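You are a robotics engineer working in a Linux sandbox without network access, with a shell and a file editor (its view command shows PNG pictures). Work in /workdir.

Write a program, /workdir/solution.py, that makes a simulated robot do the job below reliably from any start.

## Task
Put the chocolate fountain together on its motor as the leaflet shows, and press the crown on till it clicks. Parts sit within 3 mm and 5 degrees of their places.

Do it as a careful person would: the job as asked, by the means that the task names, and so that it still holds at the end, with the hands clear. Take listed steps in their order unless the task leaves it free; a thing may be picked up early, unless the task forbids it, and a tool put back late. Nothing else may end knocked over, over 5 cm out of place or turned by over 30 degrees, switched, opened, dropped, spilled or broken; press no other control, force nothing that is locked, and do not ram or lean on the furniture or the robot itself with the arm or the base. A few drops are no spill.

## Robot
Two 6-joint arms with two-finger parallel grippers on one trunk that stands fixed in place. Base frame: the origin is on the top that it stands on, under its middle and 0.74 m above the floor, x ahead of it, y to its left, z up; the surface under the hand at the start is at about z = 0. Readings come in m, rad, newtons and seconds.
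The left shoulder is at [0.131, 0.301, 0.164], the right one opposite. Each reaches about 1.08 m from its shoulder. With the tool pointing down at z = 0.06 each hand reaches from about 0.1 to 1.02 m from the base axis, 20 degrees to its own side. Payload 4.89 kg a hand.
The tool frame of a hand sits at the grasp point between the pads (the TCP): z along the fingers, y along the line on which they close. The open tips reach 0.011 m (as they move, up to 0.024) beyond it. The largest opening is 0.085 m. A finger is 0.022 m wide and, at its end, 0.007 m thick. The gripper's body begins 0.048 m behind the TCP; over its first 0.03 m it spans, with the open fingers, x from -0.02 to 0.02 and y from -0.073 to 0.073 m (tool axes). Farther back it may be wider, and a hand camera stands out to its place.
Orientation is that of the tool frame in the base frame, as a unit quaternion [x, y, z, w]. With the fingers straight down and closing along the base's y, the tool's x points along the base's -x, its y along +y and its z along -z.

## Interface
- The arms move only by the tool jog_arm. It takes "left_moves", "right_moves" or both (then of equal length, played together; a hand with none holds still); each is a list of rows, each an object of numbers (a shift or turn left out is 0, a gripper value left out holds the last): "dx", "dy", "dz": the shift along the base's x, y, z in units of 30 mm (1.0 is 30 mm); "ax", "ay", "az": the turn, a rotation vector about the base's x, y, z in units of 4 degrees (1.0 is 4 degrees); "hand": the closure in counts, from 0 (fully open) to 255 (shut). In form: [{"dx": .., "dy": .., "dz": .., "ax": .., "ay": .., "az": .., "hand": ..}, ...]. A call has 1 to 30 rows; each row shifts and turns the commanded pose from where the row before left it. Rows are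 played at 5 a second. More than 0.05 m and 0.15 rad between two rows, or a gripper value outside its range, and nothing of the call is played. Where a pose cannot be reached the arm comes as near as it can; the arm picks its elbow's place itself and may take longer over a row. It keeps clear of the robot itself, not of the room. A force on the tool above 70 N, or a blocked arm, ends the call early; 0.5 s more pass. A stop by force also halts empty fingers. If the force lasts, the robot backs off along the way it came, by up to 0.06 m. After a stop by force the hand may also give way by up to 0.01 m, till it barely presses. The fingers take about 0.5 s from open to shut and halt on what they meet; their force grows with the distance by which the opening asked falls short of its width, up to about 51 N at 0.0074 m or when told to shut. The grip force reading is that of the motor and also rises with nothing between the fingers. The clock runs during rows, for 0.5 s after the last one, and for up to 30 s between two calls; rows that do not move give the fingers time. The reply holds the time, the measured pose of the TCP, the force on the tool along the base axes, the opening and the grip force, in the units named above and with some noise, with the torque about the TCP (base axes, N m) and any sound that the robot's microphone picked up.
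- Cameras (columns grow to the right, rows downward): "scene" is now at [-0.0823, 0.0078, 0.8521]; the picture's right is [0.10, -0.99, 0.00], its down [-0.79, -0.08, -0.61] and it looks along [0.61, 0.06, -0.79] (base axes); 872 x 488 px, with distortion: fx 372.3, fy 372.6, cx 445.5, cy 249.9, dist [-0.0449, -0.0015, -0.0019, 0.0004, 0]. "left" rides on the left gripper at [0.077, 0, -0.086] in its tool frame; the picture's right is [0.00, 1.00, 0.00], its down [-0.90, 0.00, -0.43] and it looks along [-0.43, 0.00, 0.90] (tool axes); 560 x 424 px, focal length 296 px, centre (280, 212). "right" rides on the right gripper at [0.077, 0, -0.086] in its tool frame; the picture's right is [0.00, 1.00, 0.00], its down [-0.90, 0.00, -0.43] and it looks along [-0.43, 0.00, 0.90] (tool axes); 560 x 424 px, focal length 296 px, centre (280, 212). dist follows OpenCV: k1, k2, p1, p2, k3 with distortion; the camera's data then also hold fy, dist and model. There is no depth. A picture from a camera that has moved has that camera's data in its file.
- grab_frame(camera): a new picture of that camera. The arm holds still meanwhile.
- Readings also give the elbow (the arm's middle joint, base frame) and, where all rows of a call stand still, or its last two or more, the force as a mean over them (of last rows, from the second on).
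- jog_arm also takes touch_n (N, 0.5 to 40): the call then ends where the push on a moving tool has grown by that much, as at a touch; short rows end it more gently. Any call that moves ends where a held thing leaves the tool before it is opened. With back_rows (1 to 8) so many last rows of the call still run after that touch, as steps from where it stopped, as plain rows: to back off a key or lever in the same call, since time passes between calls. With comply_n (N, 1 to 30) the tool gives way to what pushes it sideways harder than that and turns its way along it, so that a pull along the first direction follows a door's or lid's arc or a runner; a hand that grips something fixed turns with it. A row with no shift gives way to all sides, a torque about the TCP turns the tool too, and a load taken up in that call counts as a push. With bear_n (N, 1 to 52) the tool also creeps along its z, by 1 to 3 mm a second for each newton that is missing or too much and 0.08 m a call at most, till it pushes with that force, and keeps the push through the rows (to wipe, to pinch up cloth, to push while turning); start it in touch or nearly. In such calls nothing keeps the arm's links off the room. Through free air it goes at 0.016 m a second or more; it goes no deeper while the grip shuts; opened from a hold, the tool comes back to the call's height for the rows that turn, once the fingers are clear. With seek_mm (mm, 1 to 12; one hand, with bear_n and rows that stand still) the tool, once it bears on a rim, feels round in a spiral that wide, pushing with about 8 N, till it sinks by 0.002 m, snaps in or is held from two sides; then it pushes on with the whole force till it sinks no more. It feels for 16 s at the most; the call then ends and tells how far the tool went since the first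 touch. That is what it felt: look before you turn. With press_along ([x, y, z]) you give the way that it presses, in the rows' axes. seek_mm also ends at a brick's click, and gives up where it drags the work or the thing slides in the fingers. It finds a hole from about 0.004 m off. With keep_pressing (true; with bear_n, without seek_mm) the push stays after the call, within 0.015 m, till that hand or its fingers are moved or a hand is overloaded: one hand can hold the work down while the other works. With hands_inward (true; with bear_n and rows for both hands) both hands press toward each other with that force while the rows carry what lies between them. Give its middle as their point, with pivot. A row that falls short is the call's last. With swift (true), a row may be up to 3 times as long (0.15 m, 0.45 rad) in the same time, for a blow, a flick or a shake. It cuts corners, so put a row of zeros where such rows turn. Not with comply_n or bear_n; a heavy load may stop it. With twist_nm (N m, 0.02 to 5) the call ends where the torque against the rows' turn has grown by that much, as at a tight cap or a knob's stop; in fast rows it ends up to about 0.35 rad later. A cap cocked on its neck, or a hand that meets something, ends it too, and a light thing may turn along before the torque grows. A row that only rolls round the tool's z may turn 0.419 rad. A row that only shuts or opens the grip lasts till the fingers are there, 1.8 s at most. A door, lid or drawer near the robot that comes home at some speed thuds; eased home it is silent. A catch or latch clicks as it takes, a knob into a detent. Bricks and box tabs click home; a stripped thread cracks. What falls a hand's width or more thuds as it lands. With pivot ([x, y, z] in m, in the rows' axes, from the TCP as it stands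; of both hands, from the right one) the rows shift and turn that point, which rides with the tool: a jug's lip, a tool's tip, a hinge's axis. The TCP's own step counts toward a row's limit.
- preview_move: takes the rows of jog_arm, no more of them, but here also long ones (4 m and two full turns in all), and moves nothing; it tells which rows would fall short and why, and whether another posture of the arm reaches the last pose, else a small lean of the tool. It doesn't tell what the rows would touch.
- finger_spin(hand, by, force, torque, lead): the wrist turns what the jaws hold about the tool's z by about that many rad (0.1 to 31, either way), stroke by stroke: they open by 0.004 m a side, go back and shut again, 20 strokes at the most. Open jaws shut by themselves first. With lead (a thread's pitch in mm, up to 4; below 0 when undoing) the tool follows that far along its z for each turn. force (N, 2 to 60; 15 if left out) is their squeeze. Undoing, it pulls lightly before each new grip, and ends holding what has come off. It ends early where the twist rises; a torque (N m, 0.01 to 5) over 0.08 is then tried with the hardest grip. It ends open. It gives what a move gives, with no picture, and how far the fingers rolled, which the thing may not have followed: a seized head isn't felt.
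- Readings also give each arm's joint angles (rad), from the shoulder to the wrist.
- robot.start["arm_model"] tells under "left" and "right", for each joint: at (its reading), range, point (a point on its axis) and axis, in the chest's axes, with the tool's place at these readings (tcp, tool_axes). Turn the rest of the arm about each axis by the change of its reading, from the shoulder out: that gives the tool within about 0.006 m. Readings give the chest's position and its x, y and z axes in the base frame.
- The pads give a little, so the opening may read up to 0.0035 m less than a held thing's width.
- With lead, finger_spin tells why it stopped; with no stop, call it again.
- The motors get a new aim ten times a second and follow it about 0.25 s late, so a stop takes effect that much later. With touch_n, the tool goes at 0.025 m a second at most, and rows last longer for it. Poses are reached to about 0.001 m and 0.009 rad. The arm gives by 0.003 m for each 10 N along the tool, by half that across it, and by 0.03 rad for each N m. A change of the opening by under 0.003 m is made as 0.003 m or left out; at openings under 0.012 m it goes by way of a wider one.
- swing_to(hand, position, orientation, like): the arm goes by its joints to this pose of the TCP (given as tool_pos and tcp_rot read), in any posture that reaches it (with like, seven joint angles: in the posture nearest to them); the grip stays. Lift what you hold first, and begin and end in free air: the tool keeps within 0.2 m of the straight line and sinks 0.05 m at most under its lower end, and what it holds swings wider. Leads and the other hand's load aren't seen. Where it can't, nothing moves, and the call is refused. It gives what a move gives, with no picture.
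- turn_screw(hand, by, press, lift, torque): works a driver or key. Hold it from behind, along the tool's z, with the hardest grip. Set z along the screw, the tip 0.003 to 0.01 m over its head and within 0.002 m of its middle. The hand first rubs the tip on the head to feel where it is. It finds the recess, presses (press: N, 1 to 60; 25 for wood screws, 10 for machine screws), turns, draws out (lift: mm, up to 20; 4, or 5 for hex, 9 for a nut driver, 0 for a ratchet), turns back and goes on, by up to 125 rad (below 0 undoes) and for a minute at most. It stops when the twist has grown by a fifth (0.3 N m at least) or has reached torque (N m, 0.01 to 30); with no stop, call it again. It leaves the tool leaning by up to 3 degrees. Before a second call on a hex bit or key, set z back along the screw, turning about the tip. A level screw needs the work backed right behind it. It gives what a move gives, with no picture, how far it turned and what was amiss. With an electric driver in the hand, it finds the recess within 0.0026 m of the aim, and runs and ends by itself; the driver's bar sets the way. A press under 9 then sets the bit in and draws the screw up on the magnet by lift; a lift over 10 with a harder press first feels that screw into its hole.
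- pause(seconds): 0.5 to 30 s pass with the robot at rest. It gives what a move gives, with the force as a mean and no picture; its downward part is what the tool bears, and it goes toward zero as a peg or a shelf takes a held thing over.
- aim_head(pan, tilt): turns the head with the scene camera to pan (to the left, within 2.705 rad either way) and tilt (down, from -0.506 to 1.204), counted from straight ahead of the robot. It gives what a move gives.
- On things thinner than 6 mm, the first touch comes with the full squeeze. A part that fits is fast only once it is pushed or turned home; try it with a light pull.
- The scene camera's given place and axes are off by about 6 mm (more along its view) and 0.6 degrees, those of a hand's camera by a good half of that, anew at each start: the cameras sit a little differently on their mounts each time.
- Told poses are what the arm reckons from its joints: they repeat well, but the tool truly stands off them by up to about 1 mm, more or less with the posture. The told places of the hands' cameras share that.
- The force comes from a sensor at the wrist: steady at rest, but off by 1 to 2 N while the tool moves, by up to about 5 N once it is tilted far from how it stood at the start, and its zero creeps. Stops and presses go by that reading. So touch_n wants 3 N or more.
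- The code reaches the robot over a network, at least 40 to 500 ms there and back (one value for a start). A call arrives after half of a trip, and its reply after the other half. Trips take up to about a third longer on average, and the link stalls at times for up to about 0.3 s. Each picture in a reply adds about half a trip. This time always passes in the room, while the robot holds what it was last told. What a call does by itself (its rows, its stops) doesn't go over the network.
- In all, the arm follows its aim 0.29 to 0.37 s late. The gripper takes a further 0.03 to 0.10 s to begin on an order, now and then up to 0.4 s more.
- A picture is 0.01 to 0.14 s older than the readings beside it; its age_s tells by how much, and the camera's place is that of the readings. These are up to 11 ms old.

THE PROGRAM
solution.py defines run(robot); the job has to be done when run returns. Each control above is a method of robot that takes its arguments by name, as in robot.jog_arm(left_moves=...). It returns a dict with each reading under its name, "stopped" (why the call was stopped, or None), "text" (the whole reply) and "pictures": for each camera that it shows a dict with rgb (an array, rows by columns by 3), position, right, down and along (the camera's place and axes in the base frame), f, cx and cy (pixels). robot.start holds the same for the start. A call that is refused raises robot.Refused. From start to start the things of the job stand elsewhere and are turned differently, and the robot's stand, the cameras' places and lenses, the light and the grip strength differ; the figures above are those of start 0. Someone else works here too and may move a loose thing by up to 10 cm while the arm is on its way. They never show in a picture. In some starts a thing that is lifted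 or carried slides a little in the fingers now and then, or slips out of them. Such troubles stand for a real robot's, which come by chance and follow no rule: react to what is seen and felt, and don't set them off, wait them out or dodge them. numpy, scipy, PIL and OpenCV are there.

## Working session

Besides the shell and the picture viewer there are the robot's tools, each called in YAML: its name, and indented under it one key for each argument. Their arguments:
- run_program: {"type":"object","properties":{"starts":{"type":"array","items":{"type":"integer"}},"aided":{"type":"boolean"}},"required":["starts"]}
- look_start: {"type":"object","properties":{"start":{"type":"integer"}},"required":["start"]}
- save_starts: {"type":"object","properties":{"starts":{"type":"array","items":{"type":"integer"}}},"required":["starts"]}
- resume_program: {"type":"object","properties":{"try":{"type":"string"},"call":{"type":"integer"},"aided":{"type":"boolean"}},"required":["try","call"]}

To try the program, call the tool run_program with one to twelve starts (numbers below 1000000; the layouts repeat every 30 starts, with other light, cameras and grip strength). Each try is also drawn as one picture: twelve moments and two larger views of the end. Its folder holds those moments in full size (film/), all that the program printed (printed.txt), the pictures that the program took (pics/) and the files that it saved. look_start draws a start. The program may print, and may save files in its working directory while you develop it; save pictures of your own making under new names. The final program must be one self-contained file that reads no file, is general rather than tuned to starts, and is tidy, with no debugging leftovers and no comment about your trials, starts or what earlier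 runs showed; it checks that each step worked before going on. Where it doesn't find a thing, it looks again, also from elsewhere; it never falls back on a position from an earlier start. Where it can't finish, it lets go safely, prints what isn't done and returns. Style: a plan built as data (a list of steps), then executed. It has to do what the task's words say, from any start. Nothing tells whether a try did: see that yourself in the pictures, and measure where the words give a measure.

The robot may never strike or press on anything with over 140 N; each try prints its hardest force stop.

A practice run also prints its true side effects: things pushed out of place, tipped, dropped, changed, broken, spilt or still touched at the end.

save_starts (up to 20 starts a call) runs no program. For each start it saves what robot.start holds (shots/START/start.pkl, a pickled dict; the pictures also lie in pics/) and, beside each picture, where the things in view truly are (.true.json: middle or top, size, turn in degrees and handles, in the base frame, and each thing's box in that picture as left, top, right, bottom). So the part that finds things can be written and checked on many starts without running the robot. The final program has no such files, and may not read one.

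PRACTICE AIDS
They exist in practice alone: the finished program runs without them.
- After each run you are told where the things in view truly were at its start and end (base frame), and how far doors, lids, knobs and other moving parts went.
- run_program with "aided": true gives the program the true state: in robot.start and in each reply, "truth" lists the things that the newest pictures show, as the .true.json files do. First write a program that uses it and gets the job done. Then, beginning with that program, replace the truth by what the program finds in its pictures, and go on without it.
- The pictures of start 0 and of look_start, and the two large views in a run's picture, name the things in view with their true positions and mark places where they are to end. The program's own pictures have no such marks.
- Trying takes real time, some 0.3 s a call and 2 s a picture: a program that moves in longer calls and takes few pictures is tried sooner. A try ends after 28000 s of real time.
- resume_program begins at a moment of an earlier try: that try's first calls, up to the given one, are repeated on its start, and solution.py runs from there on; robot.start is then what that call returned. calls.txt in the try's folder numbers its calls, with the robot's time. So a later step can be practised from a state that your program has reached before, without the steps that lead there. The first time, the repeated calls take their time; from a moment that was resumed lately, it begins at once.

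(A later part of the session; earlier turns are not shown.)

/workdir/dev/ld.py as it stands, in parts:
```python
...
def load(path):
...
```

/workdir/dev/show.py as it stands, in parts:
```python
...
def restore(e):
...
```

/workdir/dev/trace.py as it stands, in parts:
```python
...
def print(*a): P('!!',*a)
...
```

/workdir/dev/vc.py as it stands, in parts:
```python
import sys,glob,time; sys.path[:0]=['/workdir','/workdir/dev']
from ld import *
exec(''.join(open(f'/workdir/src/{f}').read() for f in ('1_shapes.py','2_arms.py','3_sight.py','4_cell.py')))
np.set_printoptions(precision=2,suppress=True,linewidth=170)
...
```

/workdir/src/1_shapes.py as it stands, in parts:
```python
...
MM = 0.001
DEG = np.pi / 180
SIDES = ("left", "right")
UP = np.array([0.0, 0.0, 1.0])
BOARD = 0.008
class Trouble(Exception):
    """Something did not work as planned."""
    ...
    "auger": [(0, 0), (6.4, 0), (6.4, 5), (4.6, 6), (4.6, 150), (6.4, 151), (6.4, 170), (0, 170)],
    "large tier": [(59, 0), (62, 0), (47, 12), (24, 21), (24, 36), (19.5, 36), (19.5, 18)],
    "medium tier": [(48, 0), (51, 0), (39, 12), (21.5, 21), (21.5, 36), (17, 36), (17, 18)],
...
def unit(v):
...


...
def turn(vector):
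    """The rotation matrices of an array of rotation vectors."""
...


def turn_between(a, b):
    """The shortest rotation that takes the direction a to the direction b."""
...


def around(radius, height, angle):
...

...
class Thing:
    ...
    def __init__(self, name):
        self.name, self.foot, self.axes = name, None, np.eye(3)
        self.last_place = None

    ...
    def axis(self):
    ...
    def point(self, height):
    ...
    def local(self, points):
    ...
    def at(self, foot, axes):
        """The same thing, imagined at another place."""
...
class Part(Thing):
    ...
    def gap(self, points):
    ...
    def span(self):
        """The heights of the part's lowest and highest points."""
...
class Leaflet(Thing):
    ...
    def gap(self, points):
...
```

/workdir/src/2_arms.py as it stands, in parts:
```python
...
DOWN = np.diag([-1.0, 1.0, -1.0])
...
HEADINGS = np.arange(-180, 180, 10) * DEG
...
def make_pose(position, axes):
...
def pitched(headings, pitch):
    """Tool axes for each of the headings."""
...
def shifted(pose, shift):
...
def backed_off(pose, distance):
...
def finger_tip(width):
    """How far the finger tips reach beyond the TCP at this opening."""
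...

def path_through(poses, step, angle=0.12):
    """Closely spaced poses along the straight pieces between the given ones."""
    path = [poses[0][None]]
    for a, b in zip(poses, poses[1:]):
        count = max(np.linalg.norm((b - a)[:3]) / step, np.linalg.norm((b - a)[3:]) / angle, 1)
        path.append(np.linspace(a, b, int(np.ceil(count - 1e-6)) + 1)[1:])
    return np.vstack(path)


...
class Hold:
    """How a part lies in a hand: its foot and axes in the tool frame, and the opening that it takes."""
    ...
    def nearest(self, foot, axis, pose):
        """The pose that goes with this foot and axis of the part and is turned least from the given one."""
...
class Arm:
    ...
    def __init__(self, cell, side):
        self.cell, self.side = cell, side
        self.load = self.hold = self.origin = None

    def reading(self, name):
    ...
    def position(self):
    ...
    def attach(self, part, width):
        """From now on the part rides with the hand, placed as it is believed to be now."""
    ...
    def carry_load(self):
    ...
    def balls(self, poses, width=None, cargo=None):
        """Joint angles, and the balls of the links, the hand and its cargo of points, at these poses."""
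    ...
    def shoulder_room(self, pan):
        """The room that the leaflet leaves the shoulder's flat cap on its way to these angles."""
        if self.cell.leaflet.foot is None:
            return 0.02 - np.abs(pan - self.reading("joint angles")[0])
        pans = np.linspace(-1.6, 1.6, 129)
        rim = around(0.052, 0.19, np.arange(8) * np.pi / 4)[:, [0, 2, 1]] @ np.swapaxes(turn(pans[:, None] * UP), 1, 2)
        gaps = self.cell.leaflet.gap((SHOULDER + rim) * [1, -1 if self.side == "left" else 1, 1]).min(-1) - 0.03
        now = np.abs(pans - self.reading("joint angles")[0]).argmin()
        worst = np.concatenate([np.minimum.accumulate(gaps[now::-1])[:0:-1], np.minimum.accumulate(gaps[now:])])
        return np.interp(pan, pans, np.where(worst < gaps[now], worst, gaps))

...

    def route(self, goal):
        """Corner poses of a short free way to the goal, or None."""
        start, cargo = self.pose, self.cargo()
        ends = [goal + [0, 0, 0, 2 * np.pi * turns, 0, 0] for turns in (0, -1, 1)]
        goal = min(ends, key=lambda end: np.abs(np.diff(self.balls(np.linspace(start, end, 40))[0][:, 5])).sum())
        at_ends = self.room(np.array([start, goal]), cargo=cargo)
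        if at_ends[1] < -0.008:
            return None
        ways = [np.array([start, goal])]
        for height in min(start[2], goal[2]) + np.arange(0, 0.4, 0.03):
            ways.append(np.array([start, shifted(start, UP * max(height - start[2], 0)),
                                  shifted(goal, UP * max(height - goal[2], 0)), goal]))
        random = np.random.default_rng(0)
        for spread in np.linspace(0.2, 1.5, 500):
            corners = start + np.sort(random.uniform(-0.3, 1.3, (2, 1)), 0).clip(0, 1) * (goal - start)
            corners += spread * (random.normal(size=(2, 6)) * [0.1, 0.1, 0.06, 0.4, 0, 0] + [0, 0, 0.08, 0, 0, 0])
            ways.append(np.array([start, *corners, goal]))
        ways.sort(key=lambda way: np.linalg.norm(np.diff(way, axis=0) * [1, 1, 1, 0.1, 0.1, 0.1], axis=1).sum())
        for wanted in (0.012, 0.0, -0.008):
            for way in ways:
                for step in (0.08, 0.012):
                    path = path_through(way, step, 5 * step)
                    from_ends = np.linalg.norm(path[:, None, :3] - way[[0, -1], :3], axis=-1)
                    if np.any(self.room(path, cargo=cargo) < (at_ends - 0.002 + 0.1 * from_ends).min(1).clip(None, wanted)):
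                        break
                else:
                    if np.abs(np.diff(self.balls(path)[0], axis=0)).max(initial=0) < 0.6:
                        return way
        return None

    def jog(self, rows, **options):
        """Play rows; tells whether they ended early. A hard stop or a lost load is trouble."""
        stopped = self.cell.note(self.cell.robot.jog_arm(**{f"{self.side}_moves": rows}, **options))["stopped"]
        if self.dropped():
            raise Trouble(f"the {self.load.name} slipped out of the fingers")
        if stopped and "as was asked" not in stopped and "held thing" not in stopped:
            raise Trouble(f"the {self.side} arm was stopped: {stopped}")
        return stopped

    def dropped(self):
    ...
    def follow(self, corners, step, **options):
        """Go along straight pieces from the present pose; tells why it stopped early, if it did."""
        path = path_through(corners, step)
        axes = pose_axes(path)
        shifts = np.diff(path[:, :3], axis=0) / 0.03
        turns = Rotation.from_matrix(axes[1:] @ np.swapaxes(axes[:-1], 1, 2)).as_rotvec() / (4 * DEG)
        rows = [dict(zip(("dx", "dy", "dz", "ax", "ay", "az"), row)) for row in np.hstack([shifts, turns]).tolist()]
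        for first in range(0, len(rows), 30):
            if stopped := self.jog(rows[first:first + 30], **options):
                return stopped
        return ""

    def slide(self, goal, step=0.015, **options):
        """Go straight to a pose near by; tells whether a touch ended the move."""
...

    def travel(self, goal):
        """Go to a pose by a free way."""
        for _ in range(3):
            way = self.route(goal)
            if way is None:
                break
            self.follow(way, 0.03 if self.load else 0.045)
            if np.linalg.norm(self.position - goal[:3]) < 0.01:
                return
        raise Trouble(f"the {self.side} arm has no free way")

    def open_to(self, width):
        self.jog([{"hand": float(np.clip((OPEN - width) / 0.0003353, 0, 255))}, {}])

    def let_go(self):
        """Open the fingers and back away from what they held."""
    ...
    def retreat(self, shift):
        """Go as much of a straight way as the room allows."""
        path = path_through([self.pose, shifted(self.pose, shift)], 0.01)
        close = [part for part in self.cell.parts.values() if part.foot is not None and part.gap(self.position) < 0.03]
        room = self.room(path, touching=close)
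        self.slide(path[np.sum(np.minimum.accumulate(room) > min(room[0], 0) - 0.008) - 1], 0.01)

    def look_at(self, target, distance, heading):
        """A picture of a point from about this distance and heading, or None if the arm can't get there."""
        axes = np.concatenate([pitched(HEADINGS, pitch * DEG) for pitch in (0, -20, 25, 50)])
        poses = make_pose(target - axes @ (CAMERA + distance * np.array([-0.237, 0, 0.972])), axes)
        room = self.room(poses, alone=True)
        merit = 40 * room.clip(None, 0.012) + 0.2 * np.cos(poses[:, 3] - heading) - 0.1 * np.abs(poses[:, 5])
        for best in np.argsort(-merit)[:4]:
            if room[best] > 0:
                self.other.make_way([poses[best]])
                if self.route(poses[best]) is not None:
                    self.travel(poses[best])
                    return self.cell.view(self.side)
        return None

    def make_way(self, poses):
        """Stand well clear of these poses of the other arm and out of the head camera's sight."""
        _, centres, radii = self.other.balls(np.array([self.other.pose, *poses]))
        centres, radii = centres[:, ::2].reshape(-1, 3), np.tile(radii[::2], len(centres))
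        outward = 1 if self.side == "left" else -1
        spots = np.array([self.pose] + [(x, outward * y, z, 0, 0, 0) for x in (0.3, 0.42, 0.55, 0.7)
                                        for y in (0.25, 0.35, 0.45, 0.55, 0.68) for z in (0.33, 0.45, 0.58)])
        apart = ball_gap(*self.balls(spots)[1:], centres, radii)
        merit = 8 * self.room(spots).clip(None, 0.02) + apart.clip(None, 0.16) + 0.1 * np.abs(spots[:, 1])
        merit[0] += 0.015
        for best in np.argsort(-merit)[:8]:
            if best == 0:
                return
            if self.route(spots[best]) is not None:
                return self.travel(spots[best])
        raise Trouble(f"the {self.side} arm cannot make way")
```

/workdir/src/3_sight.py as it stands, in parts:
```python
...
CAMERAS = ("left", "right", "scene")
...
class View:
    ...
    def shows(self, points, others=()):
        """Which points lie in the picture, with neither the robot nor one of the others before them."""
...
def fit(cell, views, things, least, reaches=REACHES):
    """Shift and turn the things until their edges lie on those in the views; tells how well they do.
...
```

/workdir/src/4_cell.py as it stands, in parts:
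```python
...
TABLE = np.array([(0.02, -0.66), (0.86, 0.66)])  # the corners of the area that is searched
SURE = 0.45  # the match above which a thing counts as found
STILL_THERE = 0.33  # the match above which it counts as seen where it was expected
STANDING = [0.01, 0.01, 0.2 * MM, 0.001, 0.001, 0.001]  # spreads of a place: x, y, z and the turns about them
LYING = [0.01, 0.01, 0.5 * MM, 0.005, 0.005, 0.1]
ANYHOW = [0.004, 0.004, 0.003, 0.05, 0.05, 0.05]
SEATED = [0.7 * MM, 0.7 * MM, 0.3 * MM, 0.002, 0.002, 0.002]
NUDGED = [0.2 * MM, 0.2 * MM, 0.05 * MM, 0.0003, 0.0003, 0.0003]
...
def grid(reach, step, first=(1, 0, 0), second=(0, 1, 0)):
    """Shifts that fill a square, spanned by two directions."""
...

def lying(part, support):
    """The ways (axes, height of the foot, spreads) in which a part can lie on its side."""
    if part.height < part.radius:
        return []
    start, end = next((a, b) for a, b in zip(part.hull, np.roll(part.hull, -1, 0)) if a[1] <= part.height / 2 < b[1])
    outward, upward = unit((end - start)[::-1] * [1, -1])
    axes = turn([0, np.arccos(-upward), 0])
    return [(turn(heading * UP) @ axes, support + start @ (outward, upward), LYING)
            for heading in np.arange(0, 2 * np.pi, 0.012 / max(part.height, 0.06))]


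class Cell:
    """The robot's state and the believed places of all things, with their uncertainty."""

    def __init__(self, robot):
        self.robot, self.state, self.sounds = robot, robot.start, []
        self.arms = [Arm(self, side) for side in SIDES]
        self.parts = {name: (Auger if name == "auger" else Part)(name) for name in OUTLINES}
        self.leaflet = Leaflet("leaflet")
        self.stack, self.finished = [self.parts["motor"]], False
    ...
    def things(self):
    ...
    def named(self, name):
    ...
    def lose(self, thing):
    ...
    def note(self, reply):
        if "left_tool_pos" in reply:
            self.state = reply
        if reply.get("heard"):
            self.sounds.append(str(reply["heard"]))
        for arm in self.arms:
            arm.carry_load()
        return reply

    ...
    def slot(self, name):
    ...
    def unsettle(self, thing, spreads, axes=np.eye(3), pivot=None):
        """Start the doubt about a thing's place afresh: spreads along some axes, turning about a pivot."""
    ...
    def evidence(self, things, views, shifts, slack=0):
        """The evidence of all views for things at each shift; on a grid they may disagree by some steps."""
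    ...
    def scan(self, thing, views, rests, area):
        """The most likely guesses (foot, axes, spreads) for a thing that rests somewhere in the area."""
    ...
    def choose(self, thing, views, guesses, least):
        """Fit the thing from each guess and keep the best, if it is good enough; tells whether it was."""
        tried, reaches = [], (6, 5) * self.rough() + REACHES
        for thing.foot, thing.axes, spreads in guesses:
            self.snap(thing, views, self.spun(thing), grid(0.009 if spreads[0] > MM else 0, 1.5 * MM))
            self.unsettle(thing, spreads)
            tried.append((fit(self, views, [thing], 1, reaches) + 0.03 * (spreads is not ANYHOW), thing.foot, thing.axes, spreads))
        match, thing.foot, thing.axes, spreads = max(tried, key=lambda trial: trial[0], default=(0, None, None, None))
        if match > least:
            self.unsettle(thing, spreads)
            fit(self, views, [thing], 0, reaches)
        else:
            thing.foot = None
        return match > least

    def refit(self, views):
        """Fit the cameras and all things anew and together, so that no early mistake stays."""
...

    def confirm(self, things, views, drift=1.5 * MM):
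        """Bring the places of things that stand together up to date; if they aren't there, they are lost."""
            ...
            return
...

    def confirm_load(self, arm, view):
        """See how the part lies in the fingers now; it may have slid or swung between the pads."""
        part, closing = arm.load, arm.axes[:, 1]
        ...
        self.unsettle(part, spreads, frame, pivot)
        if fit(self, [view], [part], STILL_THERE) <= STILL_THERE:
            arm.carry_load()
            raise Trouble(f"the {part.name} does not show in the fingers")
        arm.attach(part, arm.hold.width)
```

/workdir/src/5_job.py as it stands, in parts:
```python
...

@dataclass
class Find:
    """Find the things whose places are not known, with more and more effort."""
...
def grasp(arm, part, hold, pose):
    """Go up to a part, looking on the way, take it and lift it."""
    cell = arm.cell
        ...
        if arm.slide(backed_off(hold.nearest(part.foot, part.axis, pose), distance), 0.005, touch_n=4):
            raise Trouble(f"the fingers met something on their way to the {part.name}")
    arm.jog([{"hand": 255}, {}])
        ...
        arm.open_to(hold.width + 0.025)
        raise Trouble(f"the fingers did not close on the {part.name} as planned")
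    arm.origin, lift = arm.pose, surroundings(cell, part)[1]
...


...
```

```bash
cd /workdir && python - <<'E'
s=open('src/2_arms.py').read()
i,j=s.index('def path_through('),s.index('@dataclass\nclass Hold')
s=s[:i]+'''def path_between(start, end, step, angle=0.12):
    """Closely spaced poses along a straight piece, with both its ends."""
    count = max(np.linalg.norm((end - start)[:3]) / step, np.linalg.norm((end - start)[3:]) / angle, 1)
    return np.linspace(start, end, int(np.ceil(count - 1e-6)) + 1)


def way_lengths(way):
    """How far each corner lies along a way, with turns counted as short shifts."""
    return np.append(0, np.cumsum(np.linalg.norm(np.diff(way, axis=0) * [1, 1, 1, 0.1, 0.1, 0.1], axis=1)))


'''+s[j:]
i,j=s.index('    def route(self'),s.index('    def jog(self')
s=s[:i]+'''    def route(self, goal):
        """Corner poses of a short and roomy way to the goal, or None; awkward ones are bred by trial."""
        start, cargo = self.pose, self.cargo()
        ends = [goal + [0, 0, 0, 2 * np.pi * turns, 0, 0] for turns in (0, -1, 1)]
        goal = min(ends, key=lambda end: np.abs(np.diff(self.balls(np.linspace(start, end, 40))[0][:, 5])).sum())
        ends = np.array([start, goal])
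        at_ends = self.room(ends, cargo=cargo)
        if at_ends[1] < -0.008:
            return None

        def judge(way):
            lengths = way_lengths(way)
            marks = np.linspace(0, lengths[-1], int(lengths[-1] / 0.018) + 2)
            path = np.column_stack([np.interp(marks, lengths, values) for values in way.T])
            possible = (at_ends - 0.002 + 0.1 * np.linalg.norm(path[:, None, :3] - ends[:, :3], axis=-1)).min(1)
            room, jump = self.room(path, cargo=cargo), np.abs(np.diff(self.balls(path)[0], axis=0)).max() > 0.6
            lack = (possible.clip(None, 0.014) - room).clip(0)
            free = not jump and np.all(room >= possible.clip(None, -0.003))
            return lengths[-1] + 40 * lack.max() + 60 * lack.mean() + 2 * jump + (not free), lack.max(), free, way

        ways = [ends] + [np.array([start, shifted(start, UP * max(height - start[2], 0)),
                                   shifted(goal, UP * max(height - goal[2], 0)), goal])
                         for height in min(start[2], goal[2]) + np.arange(0, 0.4, 0.04)]
        random, judged = np.random.default_rng(0), [judge(ways[0])]
        for generation in range(40):
            _, lack, free, way = judged[0]
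            if free and lack < 0.0002 * generation + 1e-6 and generation != 1:
                break
            judged = sorted(judged + [judge(way) for way in ways], key=lambda verdict: verdict[0])[:5]
            parents = [verdict[3] for verdict in judged if len(verdict[3]) == 4] + [np.linspace(start, goal, 4)]
            ways = [parents[number % len(parents)].copy() for number in range(30)]
            for way in ways:
                way[1:3] += random.normal(size=(2, 6)) * [0.1, 0.1, 0.08, 0.4, 0, 0] * random.choice([0.15, 0.5, 1.2], (2, 1))
        return judged[0][3] if judged[0][2] else None

'''+s[j:]
s=s.replace('''        path = path_through(corners, step)
        axes''','''        path = np.vstack([path_between(start, end, step) for start, end in zip(corners, corners[1:])])
        axes''')
s=s.replace("path = path_through([self.pose, shifted(self.pose, shift)], 0.01)","path = path_between(self.pose, shifted(self.pose, shift), 0.01)")
s=s.replace('''"""Go along straight pieces from the present pose; tells why it stopped early, if it did."""''','''"""Go along straight pieces, with a still row at each corner; tells why it stopped early, if it did."""''')
s=s.replace('''    def look_at(self, target, distance, heading):
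        """A picture of a point from about this distance and heading, or None if the arm can't get there."""
        axes = np.concatenate([pitched(HEADINGS, pitch * DEG) for pitch in (0, -20, 25, 50)])''','''    def look_at(self, target, distance, heading, pitch=0):
        """A picture of a point from about this distance and direction, or None if the arm can't get there."""
        axes = np.concatenate([pitched(HEADINGS, angle * DEG) for angle in (0, -20, 25, 50, 80)])''').replace("- 0.1 * np.abs(poses[:, 5])","- 0.15 * np.abs(poses[:, 5] - pitch)")
s=s.replace('''            if room[best] > 0:
                self.other.make_way([poses[best]])
                if self.route(poses[best]) is not None:
                    self.travel(poses[best])
                    return self.cell.view(self.side)
''','''            if room[best] > 0:
                self.other.make_way([poses[best]])
                if self.try_travel(poses[best]):
                    return self.cell.view(self.side)
''')
i,j=s.index('    def travel(self'),s.index('    def open_to(')
s=s[:i]+'''    def try_travel(self, goal):
        """Go to a pose by a free way; tells whether there was one."""
        for _ in range(3):
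            way = self.route(goal)
            if way is None:
                break
            self.follow(way, 0.03 if self.load else 0.045)
            if np.linalg.norm(self.position - goal[:3]) < 0.01:
                return True
        return False

    def travel(self, goal):
        if not self.try_travel(goal):
            raise Trouble(f"the {self.side} arm has no free way")

'''+s[j:]
s=s.replace('''            if best == 0:
                return
            if self.route(spots[best]) is not None:
                return self.travel(spots[best])
''','''            if best == 0 or self.try_travel(spots[best]):
                return
''')
s=s.replace("self.load = self.hold = self.origin = None","self.load = self.hold = None")
open('src/2_arms.py','w').write(s)

s=open('src/1_shapes.py').read()
s=s.replace("self.last_place = None","self.first_foot = self.last_place = None")
open('src/1_shapes.py','w').write(s)

s=open('src/4_cell.py').read()
i,j=s.index('def lying('),s.index('class Cell')
s=s[:i]+'''def lying(part, support, step=0.012):
    """The ways (axes, height of the foot, spreads) in which a part can lie on its side, its ends a step apart."""
    rests = []
    for start, end in zip(part.hull, np.roll(part.hull, -1, 0)):
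        outward, upward = unit((end - start)[::-1] * [1, -1])
        if outward > 0.95 and end[1] - start[1] > part.height / 3 and part.height > part.radius:
            rests += [(turn(heading * UP) @ turn([0, np.arccos(-upward), 0]), support + start @ (outward, upward), LYING)
                      for heading in np.arange(0, 2 * np.pi, step / max(part.height, 0.06))]
    return rests


'''+s[j:]
i,j=s.index('    def confirm(self'),s.index('    def confirm_load(')
s=s[:i]+'''    def realign(self, things, views, reach):
        """Shift things that stand together to where they show clearly better; tells whether they do so anywhere."""
        feet, shifts = [thing.foot for thing in things], grid(0.012, MM)
        best, shift = 1.25 * self.evidence(things, views, grid(MM, MM)).max(), np.zeros(3)
        for middle in grid(reach, 0.024):
            for thing, foot in zip(things, feet):
                thing.foot = foot + middle
            scores = self.evidence(things, views, shifts)
            if scores.max() > best:
                best, shift = scores.max(), middle + shifts[scores.argmax()]
        for thing, foot in zip(things, feet):
            thing.foot = foot + shift
        return shift.any()

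    def confirm(self, things, views, drift=1.5 * MM, reach=0.024):
        """Bring the places of things that stand together up to date; if they aren't there, they are lost."""
        match, count = self.match(things, views)
        if count < 40:
            return
        if match < 0.55 and count > 150 and self.realign(things, views, reach):
            drift = 3 * MM
        slots = np.array([self.slot(thing.name) for thing in things])
        for common, spread in zip(slots.T, (drift, drift, drift / 5)):
            self.doubt[np.ix_(common, common)] += spread ** 2
        self.doubt[slots, slots] += np.square(NUDGED)
        if fit(self, views, things, STILL_THERE) <= STILL_THERE:
            for thing in things:
                self.lose(thing)
            raise Trouble(f"the {things[0].name} is not where it was")

'''+s[j:]
s=s.replace('''"""See how the part lies in the fingers now; it may have slid or swung between the pads."""''','''"""See how the part lies in the fingers, where it may have slid or swung; tells whether it shows."""''')
s=s.replace('''        if fit(self, [view], [part], STILL_THERE) <= STILL_THERE:
            arm.carry_load()
            raise Trouble(f"the {part.name} does not show in the fingers")
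        arm.attach(part, arm.hold.width)
''','''        seen = fit(self, [view], [part], STILL_THERE) > STILL_THERE
        if seen:
            arm.attach(part, arm.hold.width)
        arm.carry_load()
        return seen
''')
s=s.replace('''            fit(self, views, [thing], 0, reaches)
        else:''','''            fit(self, views, [thing], 0, reaches)
            thing.first_foot = thing.foot if thing.first_foot is None else thing.first_foot
        else:''')
open('src/4_cell.py','w').write(s)
E
cat > src/5_handling.py <<'E'
# ---------------------------------------------------------------------------------------------
# Taking parts and setting them down

TOO_TIGHT = -0.006


@dataclass
class Access:
    """The poses from all round in which an arm could hold a part at some place, and the room at each."""
    arm: Arm
    hold: Hold
    poses: np.ndarray
    room: np.ndarray

    @property
    def rolls(self):
        return self.arm.balls(self.poses)[0][:, 5]

    def handiest(self):
        """The roomy pose that takes the least turning of the wrist from now."""
        turning = np.abs(self.rolls - self.arm.balls(self.arm.pose)[0][5])
        return self.poses[(self.room.clip(None, 0.025) - 0.002 * turning).argmax()]


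def make_hold(height, width, pitch, depth):
    axes = pitched(0, pitch * DEG).T
    return Hold((finger_tip(width * MM) - depth * MM) * UP - height * MM * axes[:, 2], axes, width * MM)


def surroundings(cell, part):
    """The parts that one stands in or on, and how far up it is clear of them."""
    skin = part.skin(part.foot, part.axes)
    close = [other for other in cell.parts.values() if other.name != part.name and other.gap(skin).min() < 0.003]
    if any(other in cell.stack for other in close):
        close += cell.stack
    return close, max([0.03] + [other.span()[1] + 0.02 - part.span()[0] for other in close])


def access(arm, hold, part):
    """How a part, at its real place or an imagined one, can be got at with this hold."""
    close, lift = surroundings(arm.cell, part)
    poses = hold.poses(part.foot, part.axes)
    way = [backed_off(poses, distance) for distance in (-0.003, 0.04, 0.08)]
    way += [backed_off(shifted(poses, lift * UP), distance) for distance in (0, 0.07)]
    touching = [part, arm.cell.parts[part.name], *close]
    return Access(arm, hold, poses, arm.room(np.array(way), hold.width + 0.02, touching=touching, alone=True).min(0))


def accesses(cell, grips, part):
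    return [access(arm, make_hold(*grip), part) for grip in grips for arm in cell.arms]


def best_transfer(takes, puts):
    """Of ways to take a part and to put it, listed alike and the better first: (room, access, take, put)."""
    options = []
    for rank, (take, put) in enumerate(zip(takes, puts)):
        take_room, take_rolls = take.room[:, None], take.rolls[:, None]
        room = np.minimum(take_room, put.room)
        merit = (take_room.clip(None, 0.025) + put.room.clip(None, 0.025) + 3 * room.clip(None, 0.008)
                 - 0.002 * np.abs(take_rolls - put.rolls) - 0.001 * np.abs(take_rolls) - 0.003 * (rank // 2)
                 + 0.01 * take.poses[:, 1].mean() * take.arm.outward)
        i, j = np.unravel_index(merit.argmax(), merit.shape)
        options.append((merit[i, j], room[i, j], take, take.poses[i], put.poses[j]))
    return max(options, key=lambda option: option[0])[1:]


def grasp(arm, hold, part, pose):
    """Go up to a part, looking on the way, take it and lift it."""
    cell = arm.cell
    arm.travel(backed_off(pose, 0.08))
    for distance in (0.035, 0, 0):
        cell.confirm([part], [cell.view(arm.side)])
        goal = backed_off(hold.nearest(part.foot, part.axis, pose), distance)
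        if arm.slide(goal, 0.005, touch_n=4) and np.linalg.norm(arm.position - goal[:3]) > 0.003:
            cell.lose(part)
            raise Trouble(f"the fingers met something on their way to the {part.name}")
    arm.jog([{"hand": 255}, {}])
    if abs(arm.width - hold.width + 0.001) > 0.005:
        arm.open_to(hold.width + 0.025)
        cell.lose(part)
        raise Trouble(f"the fingers did not close on the {part.name} as planned")
    lift, closing = surroundings(cell, part)[1], arm.axes[:, 1]
    part.foot = part.foot - closing * ((part.point(part.local(arm.position)[2]) - arm.position) @ closing)
    arm.attach(part, arm.width)
    arm.slide(shifted(arm.pose, lift * UP), 0.01)


def spare_places(cell, part):
    """A part imagined at free places on the board, where things have stood before, upright and lying."""
    others = [thing for thing in cell.things() if thing is not part]
    homes = np.array([other.first_foot for other in cell.parts.values()])
    spots = np.vstack([homes + share * (homes.mean(0) - homes) for share in (0.1, 0.35, 0.6)]) * [1, 1, 0]
    free = np.min([other.gap(spots + 0.03 * UP) for other in others], 0).clip(None, 0.16)
    places, rests = [], lying(part, BOARD, 0.5 * max(part.height, 0.06))
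    if isinstance(part, Auger):
        places.append(part.at(cell.parts["stand"].point(4 * MM), np.eye(3)))
    else:
        rests.append((np.eye(3), BOARD, STANDING))
    for _ in range(3):
        spot = spots[(free - 0.1 * np.linalg.norm(spots - part.foot, axis=1)).argmax()]
        free[np.linalg.norm(spots - spot, axis=1) < 0.1] = -1
        for axes, height, _ in rests:
            place = part.at(spot + height * UP - part.height / 2 * axes[:, 2] * [1, 1, 0], axes)
            if min(other.gap(part.skin(place.foot, axes)).min() for other in others) > 0.02:
                places.append(place)
    return places


def set_down(arm, place):
    """Set the held part down as imagined. Just how it comes to rest has to be seen afterwards."""
    cell, part = arm.cell, arm.load
    pose = access(arm, arm.hold, place).handiest()
    arm.other.make_way([pose])
    arm.travel(shifted(pose, surroundings(cell, place)[1] * UP))
    cell.confirm_load(arm, cell.view(arm.side))
    for lift, step in ((0.02, 0.005), (-0.012, 0.0015)):
        if arm.slide(arm.hold.nearest(place.foot + lift * UP, place.axis, pose), step, touch_n=4):
            break
    arm.let_go()
    cell.lose(part)


E
rm src/5_job.py
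cat > src/6_job.py <<'E'
# ---------------------------------------------------------------------------------------------
# The steps. Each tells whether it is done, and is run until it is or its tries are used up.

@dataclass
class Find:
    """Find the things whose places are not known, with more and more effort."""
    names: tuple

    def __str__(self):
        return "find all things"

    def missing(self, cell):
        return [cell.named(name) for name in self.names if cell.named(name).foot is None]

    def done(self, cell):
        return not self.missing(cell)

    def run(self, cell):
        views = []
        for effort in range(4):
            missing = self.missing(cell)
            if missing[0].last_place and effort < 3:
                views = self.look_about(cell, missing[0].last_place[0], effort)
                self.seek_together(cell, [thing for thing in missing if thing.last_place], views)
            else:
                views = views[-7:] + (self.look_far(cell, effort) if effort else self.look_round(cell))
            for thing in self.missing(cell):
                first = thing.first_foot is None
                if self.seek(cell, thing, views, effort) and first and len(cell.things()) in (4, len(self.names)):
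                    cell.refit(views)
            if self.done(cell):
                return
        raise Trouble("not found: " + ", ".join(thing.name for thing in self.missing(cell)))

    def look_round(self, cell):
        """Pictures from where the cameras are, with the hands turning on the spot."""
        views = [cell.view(camera) for camera in CAMERAS]
        for arm in cell.arms:
            for pose in arm.pose + np.outer([110 * DEG, -110 * DEG], np.eye(6)[3]):
                if arm.room(pose) > 0:
                    arm.follow([arm.pose, pose], 0.03)
                    views.append(cell.view(arm.side))
        return views

    def look_far(self, cell, effort):
        """Pictures of the whole table from other places; the arms go there only if the leaflet is known."""
        views = []
        for arm in cell.arms:
            if not arm.load and cell.leaflet.foot is not None:
                for x, y in ((0.55, 0.35), (0.5, 0.05), (0.25, 0.2)):
                    views.append(arm.look_at(np.array([x, arm.outward * y, 0]), 0.45, arm.outward * effort * 100 * DEG))
                arm.make_way([make_pose(np.array([0.5, 0, 0.3]), DOWN)])
        for pan in (0.2 + 0.15 * effort, -0.2 - 0.15 * effort, 0):
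            cell.note(cell.robot.aim_head(pan=pan, tilt=1.0))
            views.append(cell.view("scene"))
        return [view for view in views if view]

    def look_about(self, cell, point, effort):
        """Pictures from several sides of the place where something was last seen."""
        target, views = point * [1, 1, 0] + 0.03 * UP, []
        if cell.leaflet.foot is not None:
            arm = max((arm for arm in cell.arms if not arm.load), key=lambda arm: arm.outward * point[1])
            for heading in (0, 110, -110):
                views.append(arm.look_at(target, 0.32 + 0.08 * effort, (heading + 55 * effort) * DEG))
            arm.make_way([make_pose(target + 0.2 * UP, DOWN)])
        return [view for view in views if view] + [cell.view("scene")]

    def seek_together(self, cell, things, views):
        """Look for a stack that was moved as a whole."""
        if len(things) > 1:
            for thing in things:
                thing.foot, thing.axes = thing.last_place
            with suppress(Trouble):
                cell.confirm(things, views, reach=0.12)

    def seek(self, cell, thing, views, effort):
        area, guesses = TABLE, []
        if thing is cell.leaflet:
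            rests = [(turn(heading * DEG * UP), 0.0, LYING) for heading in range(0, 360, 4)]
            return cell.choose(thing, views, cell.scan(thing, views, rests, area * [0.7, 0.85]), 0.62 - 0.05 * effort)
        if isinstance(thing, Auger) and cell.parts["stand"].foot is not None:
            if cell.choose(thing, views, [(cell.parts["stand"].point(4 * MM), np.eye(3), SEATED)], STILL_THERE):
                return True
        if thing.last_place:
            guesses.append((*thing.last_place, ANYHOW))
            area = thing.last_place[0][:2] + np.array([[-0.14], [0.14]]) * (1 + effort) if effort < 3 else TABLE
        if step := fit_step(thing):
            guesses += step.guesses(cell)
        for support in (BOARD, 0)[:1 + effort]:
            guesses += cell.scan(thing, views, [(np.eye(3), support, STANDING)], area)
            if thing.last_place or effort > 1:
                guesses += cell.scan(thing, views, [(DOWN, support + thing.height, STANDING)], area)[:3]
                guesses += cell.scan(thing, views, lying(thing, support), area)
        return cell.choose(thing, views, guesses, SURE - 0.02 * effort - 0.05 * isinstance(thing, Auger))


@dataclass
class Fit:
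    """Put a part on its base. Lengths are given in mm and angles in degrees."""
    name: str
    base: str
    seat: float  # the height of the part's foot over that of the base
    gate: float  # how far over its seat the part enters the close fit
    grips: list  # the best first: (height on the part, width there, pitch of the hand, depth in the fingers)
    turning_grips: list  # more grips, good only for turning a fallen part

    def __str__(self):
        return f"put the {self.name} on the {self.base}"

    def place(self, cell, lift=0.0):
        """The part, imagined on its seat or straight over it."""
        entry = cell.parts[self.base].point((self.seat + self.gate) * MM)
        return cell.parts[self.name].at(entry + (lift - self.gate * MM) * UP, np.eye(3))

    def guesses(self, cell):
        """Where on its base the part could have come to rest."""
        if cell.parts[self.base].foot is None:
            return []
        return [(self.place(cell, lift).foot, np.eye(3), spreads) for lift, spreads in
                [(0, SEATED)] + [(lift, ANYHOW) for lift in np.linspace(0, self.gate + 4, 5) * MM]]

    def seated(self, cell):
        part = cell.parts[self.name]
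        return np.linalg.norm(part.foot - self.place(cell).foot) < 2.8 * MM and part.axis[2] > np.cos(4 * DEG)

    def done(self, cell):
        return cell.parts[self.name] in cell.stack

    def run(self, cell):
        for arm in cell.arms:
            if arm.load and arm.load.name != self.name and not self.seated(cell):
                return fit_step(arm.load).set_aside(arm)
        arm = next((arm for arm in cell.arms if arm.load is cell.parts[self.name]), None)
        if arm or not self.seated(cell):
            arm = arm or self.take(cell)
            if not (arm.load and self.put(arm)):
                return None
        if not self.seated(cell):
            raise Trouble(f"the {self.name} does not sit in its place")
        cell.stack.append(cell.parts[self.name])

    def take(self, cell):
        """Take the part for seating it or, if it lies wrongly for that, set it down in a better way."""
        part, seat = cell.parts[self.name], self.place(cell)
        takes = accesses(cell, self.grips, part)
        room, way, take, put = best_transfer(takes, accesses(cell, self.grips, seat))
        turning = False
        if room < 0:
            takes = accesses(cell, self.turning_grips, part) + takes
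            other = best_transfer(takes, takes)
            if turning := other[0] > max(room + 0.004, TOO_TIGHT):
                room, way, take, put = other
        if room < TOO_TIGHT:
            raise Trouble(f"the {self.name} cannot be got at")
        arm, over = way.arm, shifted(put, surroundings(cell, seat)[1] * UP)
        arm.other.make_way([take, backed_off(take, 0.08), put, over])
        arm.open_to(way.hold.width + 0.025)
        if not turning:
            arm.travel(backed_off(over, 0.07))
            cell.confirm(cell.stack[:], [cell.view(arm.side)])
        grasp(arm, way.hold, part, take)
        if turning:
            self.set_aside(arm)
        return arm

    def set_aside(self, arm):
        """Set the held part down on the board, so that it can be taken well from there."""
        cell, options = arm.cell, []
        seats = accesses(cell, self.grips, self.place(cell))
        for place in spare_places(cell, arm.load):
            room = min(access(arm, arm.hold, place).room.max(), 0.008)
            if room > TOO_TIGHT:
                onward = min(best_transfer(accesses(cell, self.grips, place), seats)[0], 0.008)
                options.append((room + onward + 0.004 * place.axis[2] + 0.002 * place.axis @ arm.load.axis, place))
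        if not options:
            raise Trouble(f"there is no place to set the {self.name} down")
        set_down(arm, max(options, key=lambda option: option[0])[1])

    def put(self, arm):
        """Seat the held part and let go, or else set it aside; tells whether it was seated."""
        cell, part = arm.cell, arm.load
        way, rise = access(arm, arm.hold, self.place(cell)), surroundings(cell, self.place(cell))[1]
        if way.room.max() > TOO_TIGHT:
            pose = way.handiest()
            arm.other.make_way([pose, shifted(pose, rise * UP)])
            arm.travel(shifted(pose, rise * UP))
            if self.lower(arm, pose):
                arm.let_go()
                part.foot, part.axes = self.place(cell).foot, turn_between(part.axis, UP) @ part.axes
                cell.unsettle(part, SEATED)
                views = [cell.view(arm.side)]
                cell.confirm([*cell.stack, part], views)
                cell.confirm([part], views, drift=0)
                return True
            arm.slide(shifted(arm.pose, (self.place(cell, rise).foot - part.foot) * UP), 0.008)
        print(f"The {self.name} does not go down to its seat as it is held; it is set aside and taken anew.")
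        self.set_aside(arm)
        return False

    def lower(self, arm, pose):
        """Bring the part down by sight and touch, feeling about where it catches; tells whether it sits."""
        cell, part = arm.cell, arm.load
        ready, views = (self.gate + 6) * MM, [cell.view(arm.side), cell.view("scene")]
        cell.confirm([cell.leaflet], views[1:])

        def height():
            return (part.foot - self.place(cell).foot)[2]

        def descend(*stages):
            return any(arm.slide(shifted(arm.pose, (lift - height()) * UP), step, touch_n=4) for lift, step in stages)

        for offset in OFFSETS:
            if not cell.confirm_load(arm, views[0]):
                return False
            cell.confirm(cell.stack[:], views, drift=0.5 * MM)
            arm.slide(arm.hold.nearest(self.place(cell, height()).foot + offset, UP, pose), 0.004, touch_n=6)
            for _ in range(4):
                miss = (self.place(cell).foot + offset - part.foot) * [1, 1, 0]
                if np.linalg.norm(miss) < 0.35 * MM or arm.slide(shifted(arm.pose, miss), touch_n=6):
                    break
            if height() > ready + 0.004:
                touched = descend((ready, 0.005))
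            else:
                touched = descend((ready - 0.012, 0.001), (0.005, 0.004), (-0.005, 0.0012))
            if touched and height() < 2.5 * MM:
                return True
            if touched or height() < 0:
                arm.slide(shifted(arm.pose, max(ready - height(), 0.005) * UP), 0.008)
            views = [cell.view(arm.side)]
        return False


@dataclass
class Press:
    """Press on a part's rim with both finger tips, this many mm apart, until it clicks."""
    name: str
    width: float
    most_force: float

    def __str__(self):
        return f"press the {self.name} on till it clicks"

    def done(self, cell):
        return any("snap" in sound or "click" in sound for sound in cell.sounds)

    def run(self, cell):
        part = cell.parts[self.name]
        hold = make_hold(part.height / MM, self.width, 0, 0)
        way = max((access(arm, hold, part) for arm in cell.arms),
                  key=lambda way: min(way.room.max(), 0.01) - 0.02 * np.linalg.norm(way.arm.position - part.foot))
        arm, pose = way.arm, way.handiest()
        arm.other.make_way([pose])
        arm.travel(backed_off(pose, 0.04))
        cell.confirm(cell.stack[:], [cell.view(arm.side)])
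        arm.open_to(hold.width)
        pose = hold.nearest(part.foot, UP, pose)
        for _ in range(2):
            arm.slide(backed_off(pose, 0.008))
        resting, depth = arm.reading("force")[2], 0
        touched = arm.slide(backed_off(pose, -0.005), 0.0015, touch_n=4)
        while touched and not self.done(cell) and abs(arm.reading("force")[2] - resting) < self.most_force and depth < 0.035:
            arm.jog([{"dz": -0.04}] * 2)
            depth += 0.0024
        arm.jog([{"dz": depth / 0.03 / 4}] * 4)
        arm.slide(backed_off(pose, 0.05))
        if not self.done(cell):
            raise Trouble(f"the {self.name} did not click")


@dataclass
class Leave:
    """Look the whole stack over and take the hands away."""

    def __str__(self):
        return "look the fountain over and take the hands clear"

    def done(self, cell):
        return cell.finished

    def run(self, cell):
        middle = cell.stack[0].point(0.16)
        arm = min(cell.arms, key=lambda arm: np.linalg.norm(arm.position - middle))
        view = arm.look_at(middle, 0.3, -arm.outward * 60 * DEG, 80 * DEG)
        for arm in cell.arms:
            arm.make_way([make_pose(middle + 0.15 * UP, DOWN)])
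        views = [view or cell.view(arm.side), cell.view("scene")]
        cell.confirm(cell.stack[:], views)
        for part in cell.stack[::-1]:
            cell.confirm([part], views, drift=0)
        cell.finished = True


OFFSETS = [np.zeros(3)] * 4 + [around(radius * MM, 0, angle * DEG) for radius, first in ((1, 0), (2, 45))
                               for angle in range(first, 360, 90)]
TRIES = 8

PLAN = [
    Find(("motor", "basin", "stand", "large tier", "leaflet", "medium tier", "small tier", "tower", "crown", "auger")),
    Fit("basin", "motor", seat=56, gate=12, grips=[(26, 54, pitch, 8) for pitch in (0, -15, 15)], turning_grips=[]),
    Fit("tower", "basin", seat=14, gate=22, grips=[(132, 28, pitch, 8) for pitch in (-25, -15, 0, -40, -52)],
        turning_grips=[(132, 28, pitch, 8) for pitch in (75, -75, 55, 95)]),
    Fit("auger", "tower", seat=0, gate=150,
        grips=[(165, 12, -30, 8), (165, 12, -45, 8), (165, 12, 30, 8), (165, 12, 45, 8), (160, 12, -45, 0)],
        turning_grips=[(160, 12, -90, 6), (160, 12, 90, 6), (160, 12, -65, 3), (160, 12, 65, 3)]),
    Fit("large tier", "tower", seat=37, gate=30, grips=[(38, 48, 60, 8)], turning_grips=[(33, 48, 0, 8), (35, 48, 30, 8)]),
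    Fit("medium tier", "tower", seat=67, gate=30, grips=[(38, 43, 60, 8)], turning_grips=[(33, 43, 0, 8), (35, 43, 30, 8)]),
    Fit("small tier", "tower", seat=95, gate=37, grips=[(38, 38, 60, 8)], turning_grips=[(33, 38, 0, 8), (35, 38, 30, 8)]),
    Fit("crown", "tower", seat=139, gate=12, grips=[(22, 48, pitch, 8) for pitch in (0, 20, -20, 45, -45, 65)],
        turning_grips=[(8, 38, 130, 2), (8, 38, -130, 2), (22, 48, 85, 8), (22, 48, -85, 8)]),
    Press("crown", width=38, most_force=55),
    Leave(),
]


def fit_step(part):
    return next((step for step in PLAN if isinstance(step, Fit) and step.name == part.name), None)


def recover(cell):
    """After trouble, get the hands up and clear; what is still held stays in the fingers."""
    for arm in cell.arms:
        if arm.dropped():
            cell.lose(arm.load)
            arm.let_go()
        elif not arm.load and arm.position[2] < 0.3:
            arm.retreat(-0.07 * arm.axes[:, 2])
        if arm.position[2] < 0.29:
            arm.retreat(min(0.3 - arm.position[2], 0.2) * UP)


def run(robot):
    cell, failed = Cell(robot), []
    while (step := next((step for step in PLAN if not step.done(cell)), None)) and failed.count(step) < TRIES:
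        try:
            step.run(cell)
        except (Trouble, robot.Refused) as trouble:
            print(f"Trouble in the step '{step}': {trouble}")
            with suppress(Trouble, robot.Refused):
                recover(cell)
        failed += [] if step.done(cell) else [step]
    if step is None:
        print("The fountain is together and its crown has clicked.")
        return
    print("Not done:", "; ".join(str(step) for step in PLAN if not step.done(cell)))
    with suppress(Trouble, robot.Refused):
        for arm in cell.arms:
            if arm.load:
                fit_step(arm.load).set_aside(arm)
        recover(cell)
E
python - <<'E'
s=open('src/2_arms.py').read()
s=s.replace("self.cell, self.side = cell, side\n","self.cell, self.side, self.outward = cell, side, 1 if side == \"left\" else -1\n")
s=s.replace('''* [1, -1 if self.side == "left" else 1, 1]).min(-1) - 0.03''','''* [1, -self.outward, 1]).min(-1) - 0.03''')
s=s.replace('''        outward = 1 if self.side == "left" else -1
''','').replace("(x, outward * y, z, 0, 0, 0)","(x, self.outward * y, z, 0, 0, 0)")
open('src/2_arms.py','w').write(s)
s=open('dev/vc.py').read()
s=s.replace("for f in ('1_shapes.py','2_arms.py','3_sight.py','4_cell.py')","for f in sorted(os.listdir('/workdir/src')) if f.endswith('.py')").replace("import sys,glob,time;","import sys,glob,time,os;")
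open('dev/vc.py','w').write(s)
E
python - <<'E'
import sys; sys.path[:0]=['dev']
from show import *
L=load('runs/014_start50/log.pkl')
for n,m in ((38,39),(41,42),(7,8),(14,15),(46,47)):
    g=restore(L[m]); c=restore(L[n]); k=SIDES.index(L[m]['cam']); a=c.arms[k]
    if n==41:
        a.load,a.hold=c.parts['large tier'],g.arms[0].hold; st=dict(c.state); st['left_tool_pos']=a.position+UP*.03; c.state=st; a.carry_load()
    t=time.time(); way=a.route(g.arms[k].pose); print(n,'->',m,round(time.time()-t,1))
    if way is None: continue
    print(way*[1,1,1,57.3,57.3,57.3])
    P=np.vstack([path_between(p,q,0.03,.15) for p,q in zip(way,way[1:])]); j,C,R=a.balls(P); G=c.leaflet.gap(C)-R
    print(' gap',np.int32(G.min(1)*1e3))
E
```

```text
38 -> 39 5.1
[[   0.43   -0.03    0.35 -129.66    0.04   60.2 ]
 [   0.39   -0.01    0.34 -118.39    0.04   60.2 ]
 [   0.37    0.38    0.22   22.82    0.06   59.72]
 [   0.58    0.46    0.09    9.79    0.06   59.72]]
 gap [133 131 128 128 120 112 104  97  89  81  74  66  59  51  44  36  28  20  13   9   9   9   8   8   9  10  12  12  12  12  12]
41 -> 42 9.0
[[   0.51    0.45    0.08    9.81   -0.13   60.24]
 [   0.36    0.39    0.2    17.28   -0.13   60.24]
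 [   0.43    0.08    0.32 -111.33    0.52   59.84]
 [   0.47    0.02    0.31 -129.48    0.52   59.84]]
 gap [ 12  12  12  10   9   8   8   8   8   9  12  18  26  35  43  51  59  68  77  86  95 104 114 123 123 125 126 127]
7 -> 8 0.0
[[ 0.47  0.03  0.2  30.02  0.    0.  ]
 [ 0.47 -0.18  0.13  9.98  0.33 -0.14]]
 gap [129 130 130 129 128 125 122 118 113]
14 -> 15 0.0
[[ 0.47  0.02  0.2  29.8   0.03  0.11]
 [ 0.55 -0.15  0.13 10.44 -0.32  0.26]]
 gap [129 125 121 116 111 105  98  92]
46 -> 47 0.0
[[   0.46   -0.05    0.35 -100.02   -0.22   59.85]
 [   0.67    0.03    0.09  -80.18   -0.03   60.01]]
 gap [115 110 104  97  90  84  76  67  59  52  45  38  32]
```

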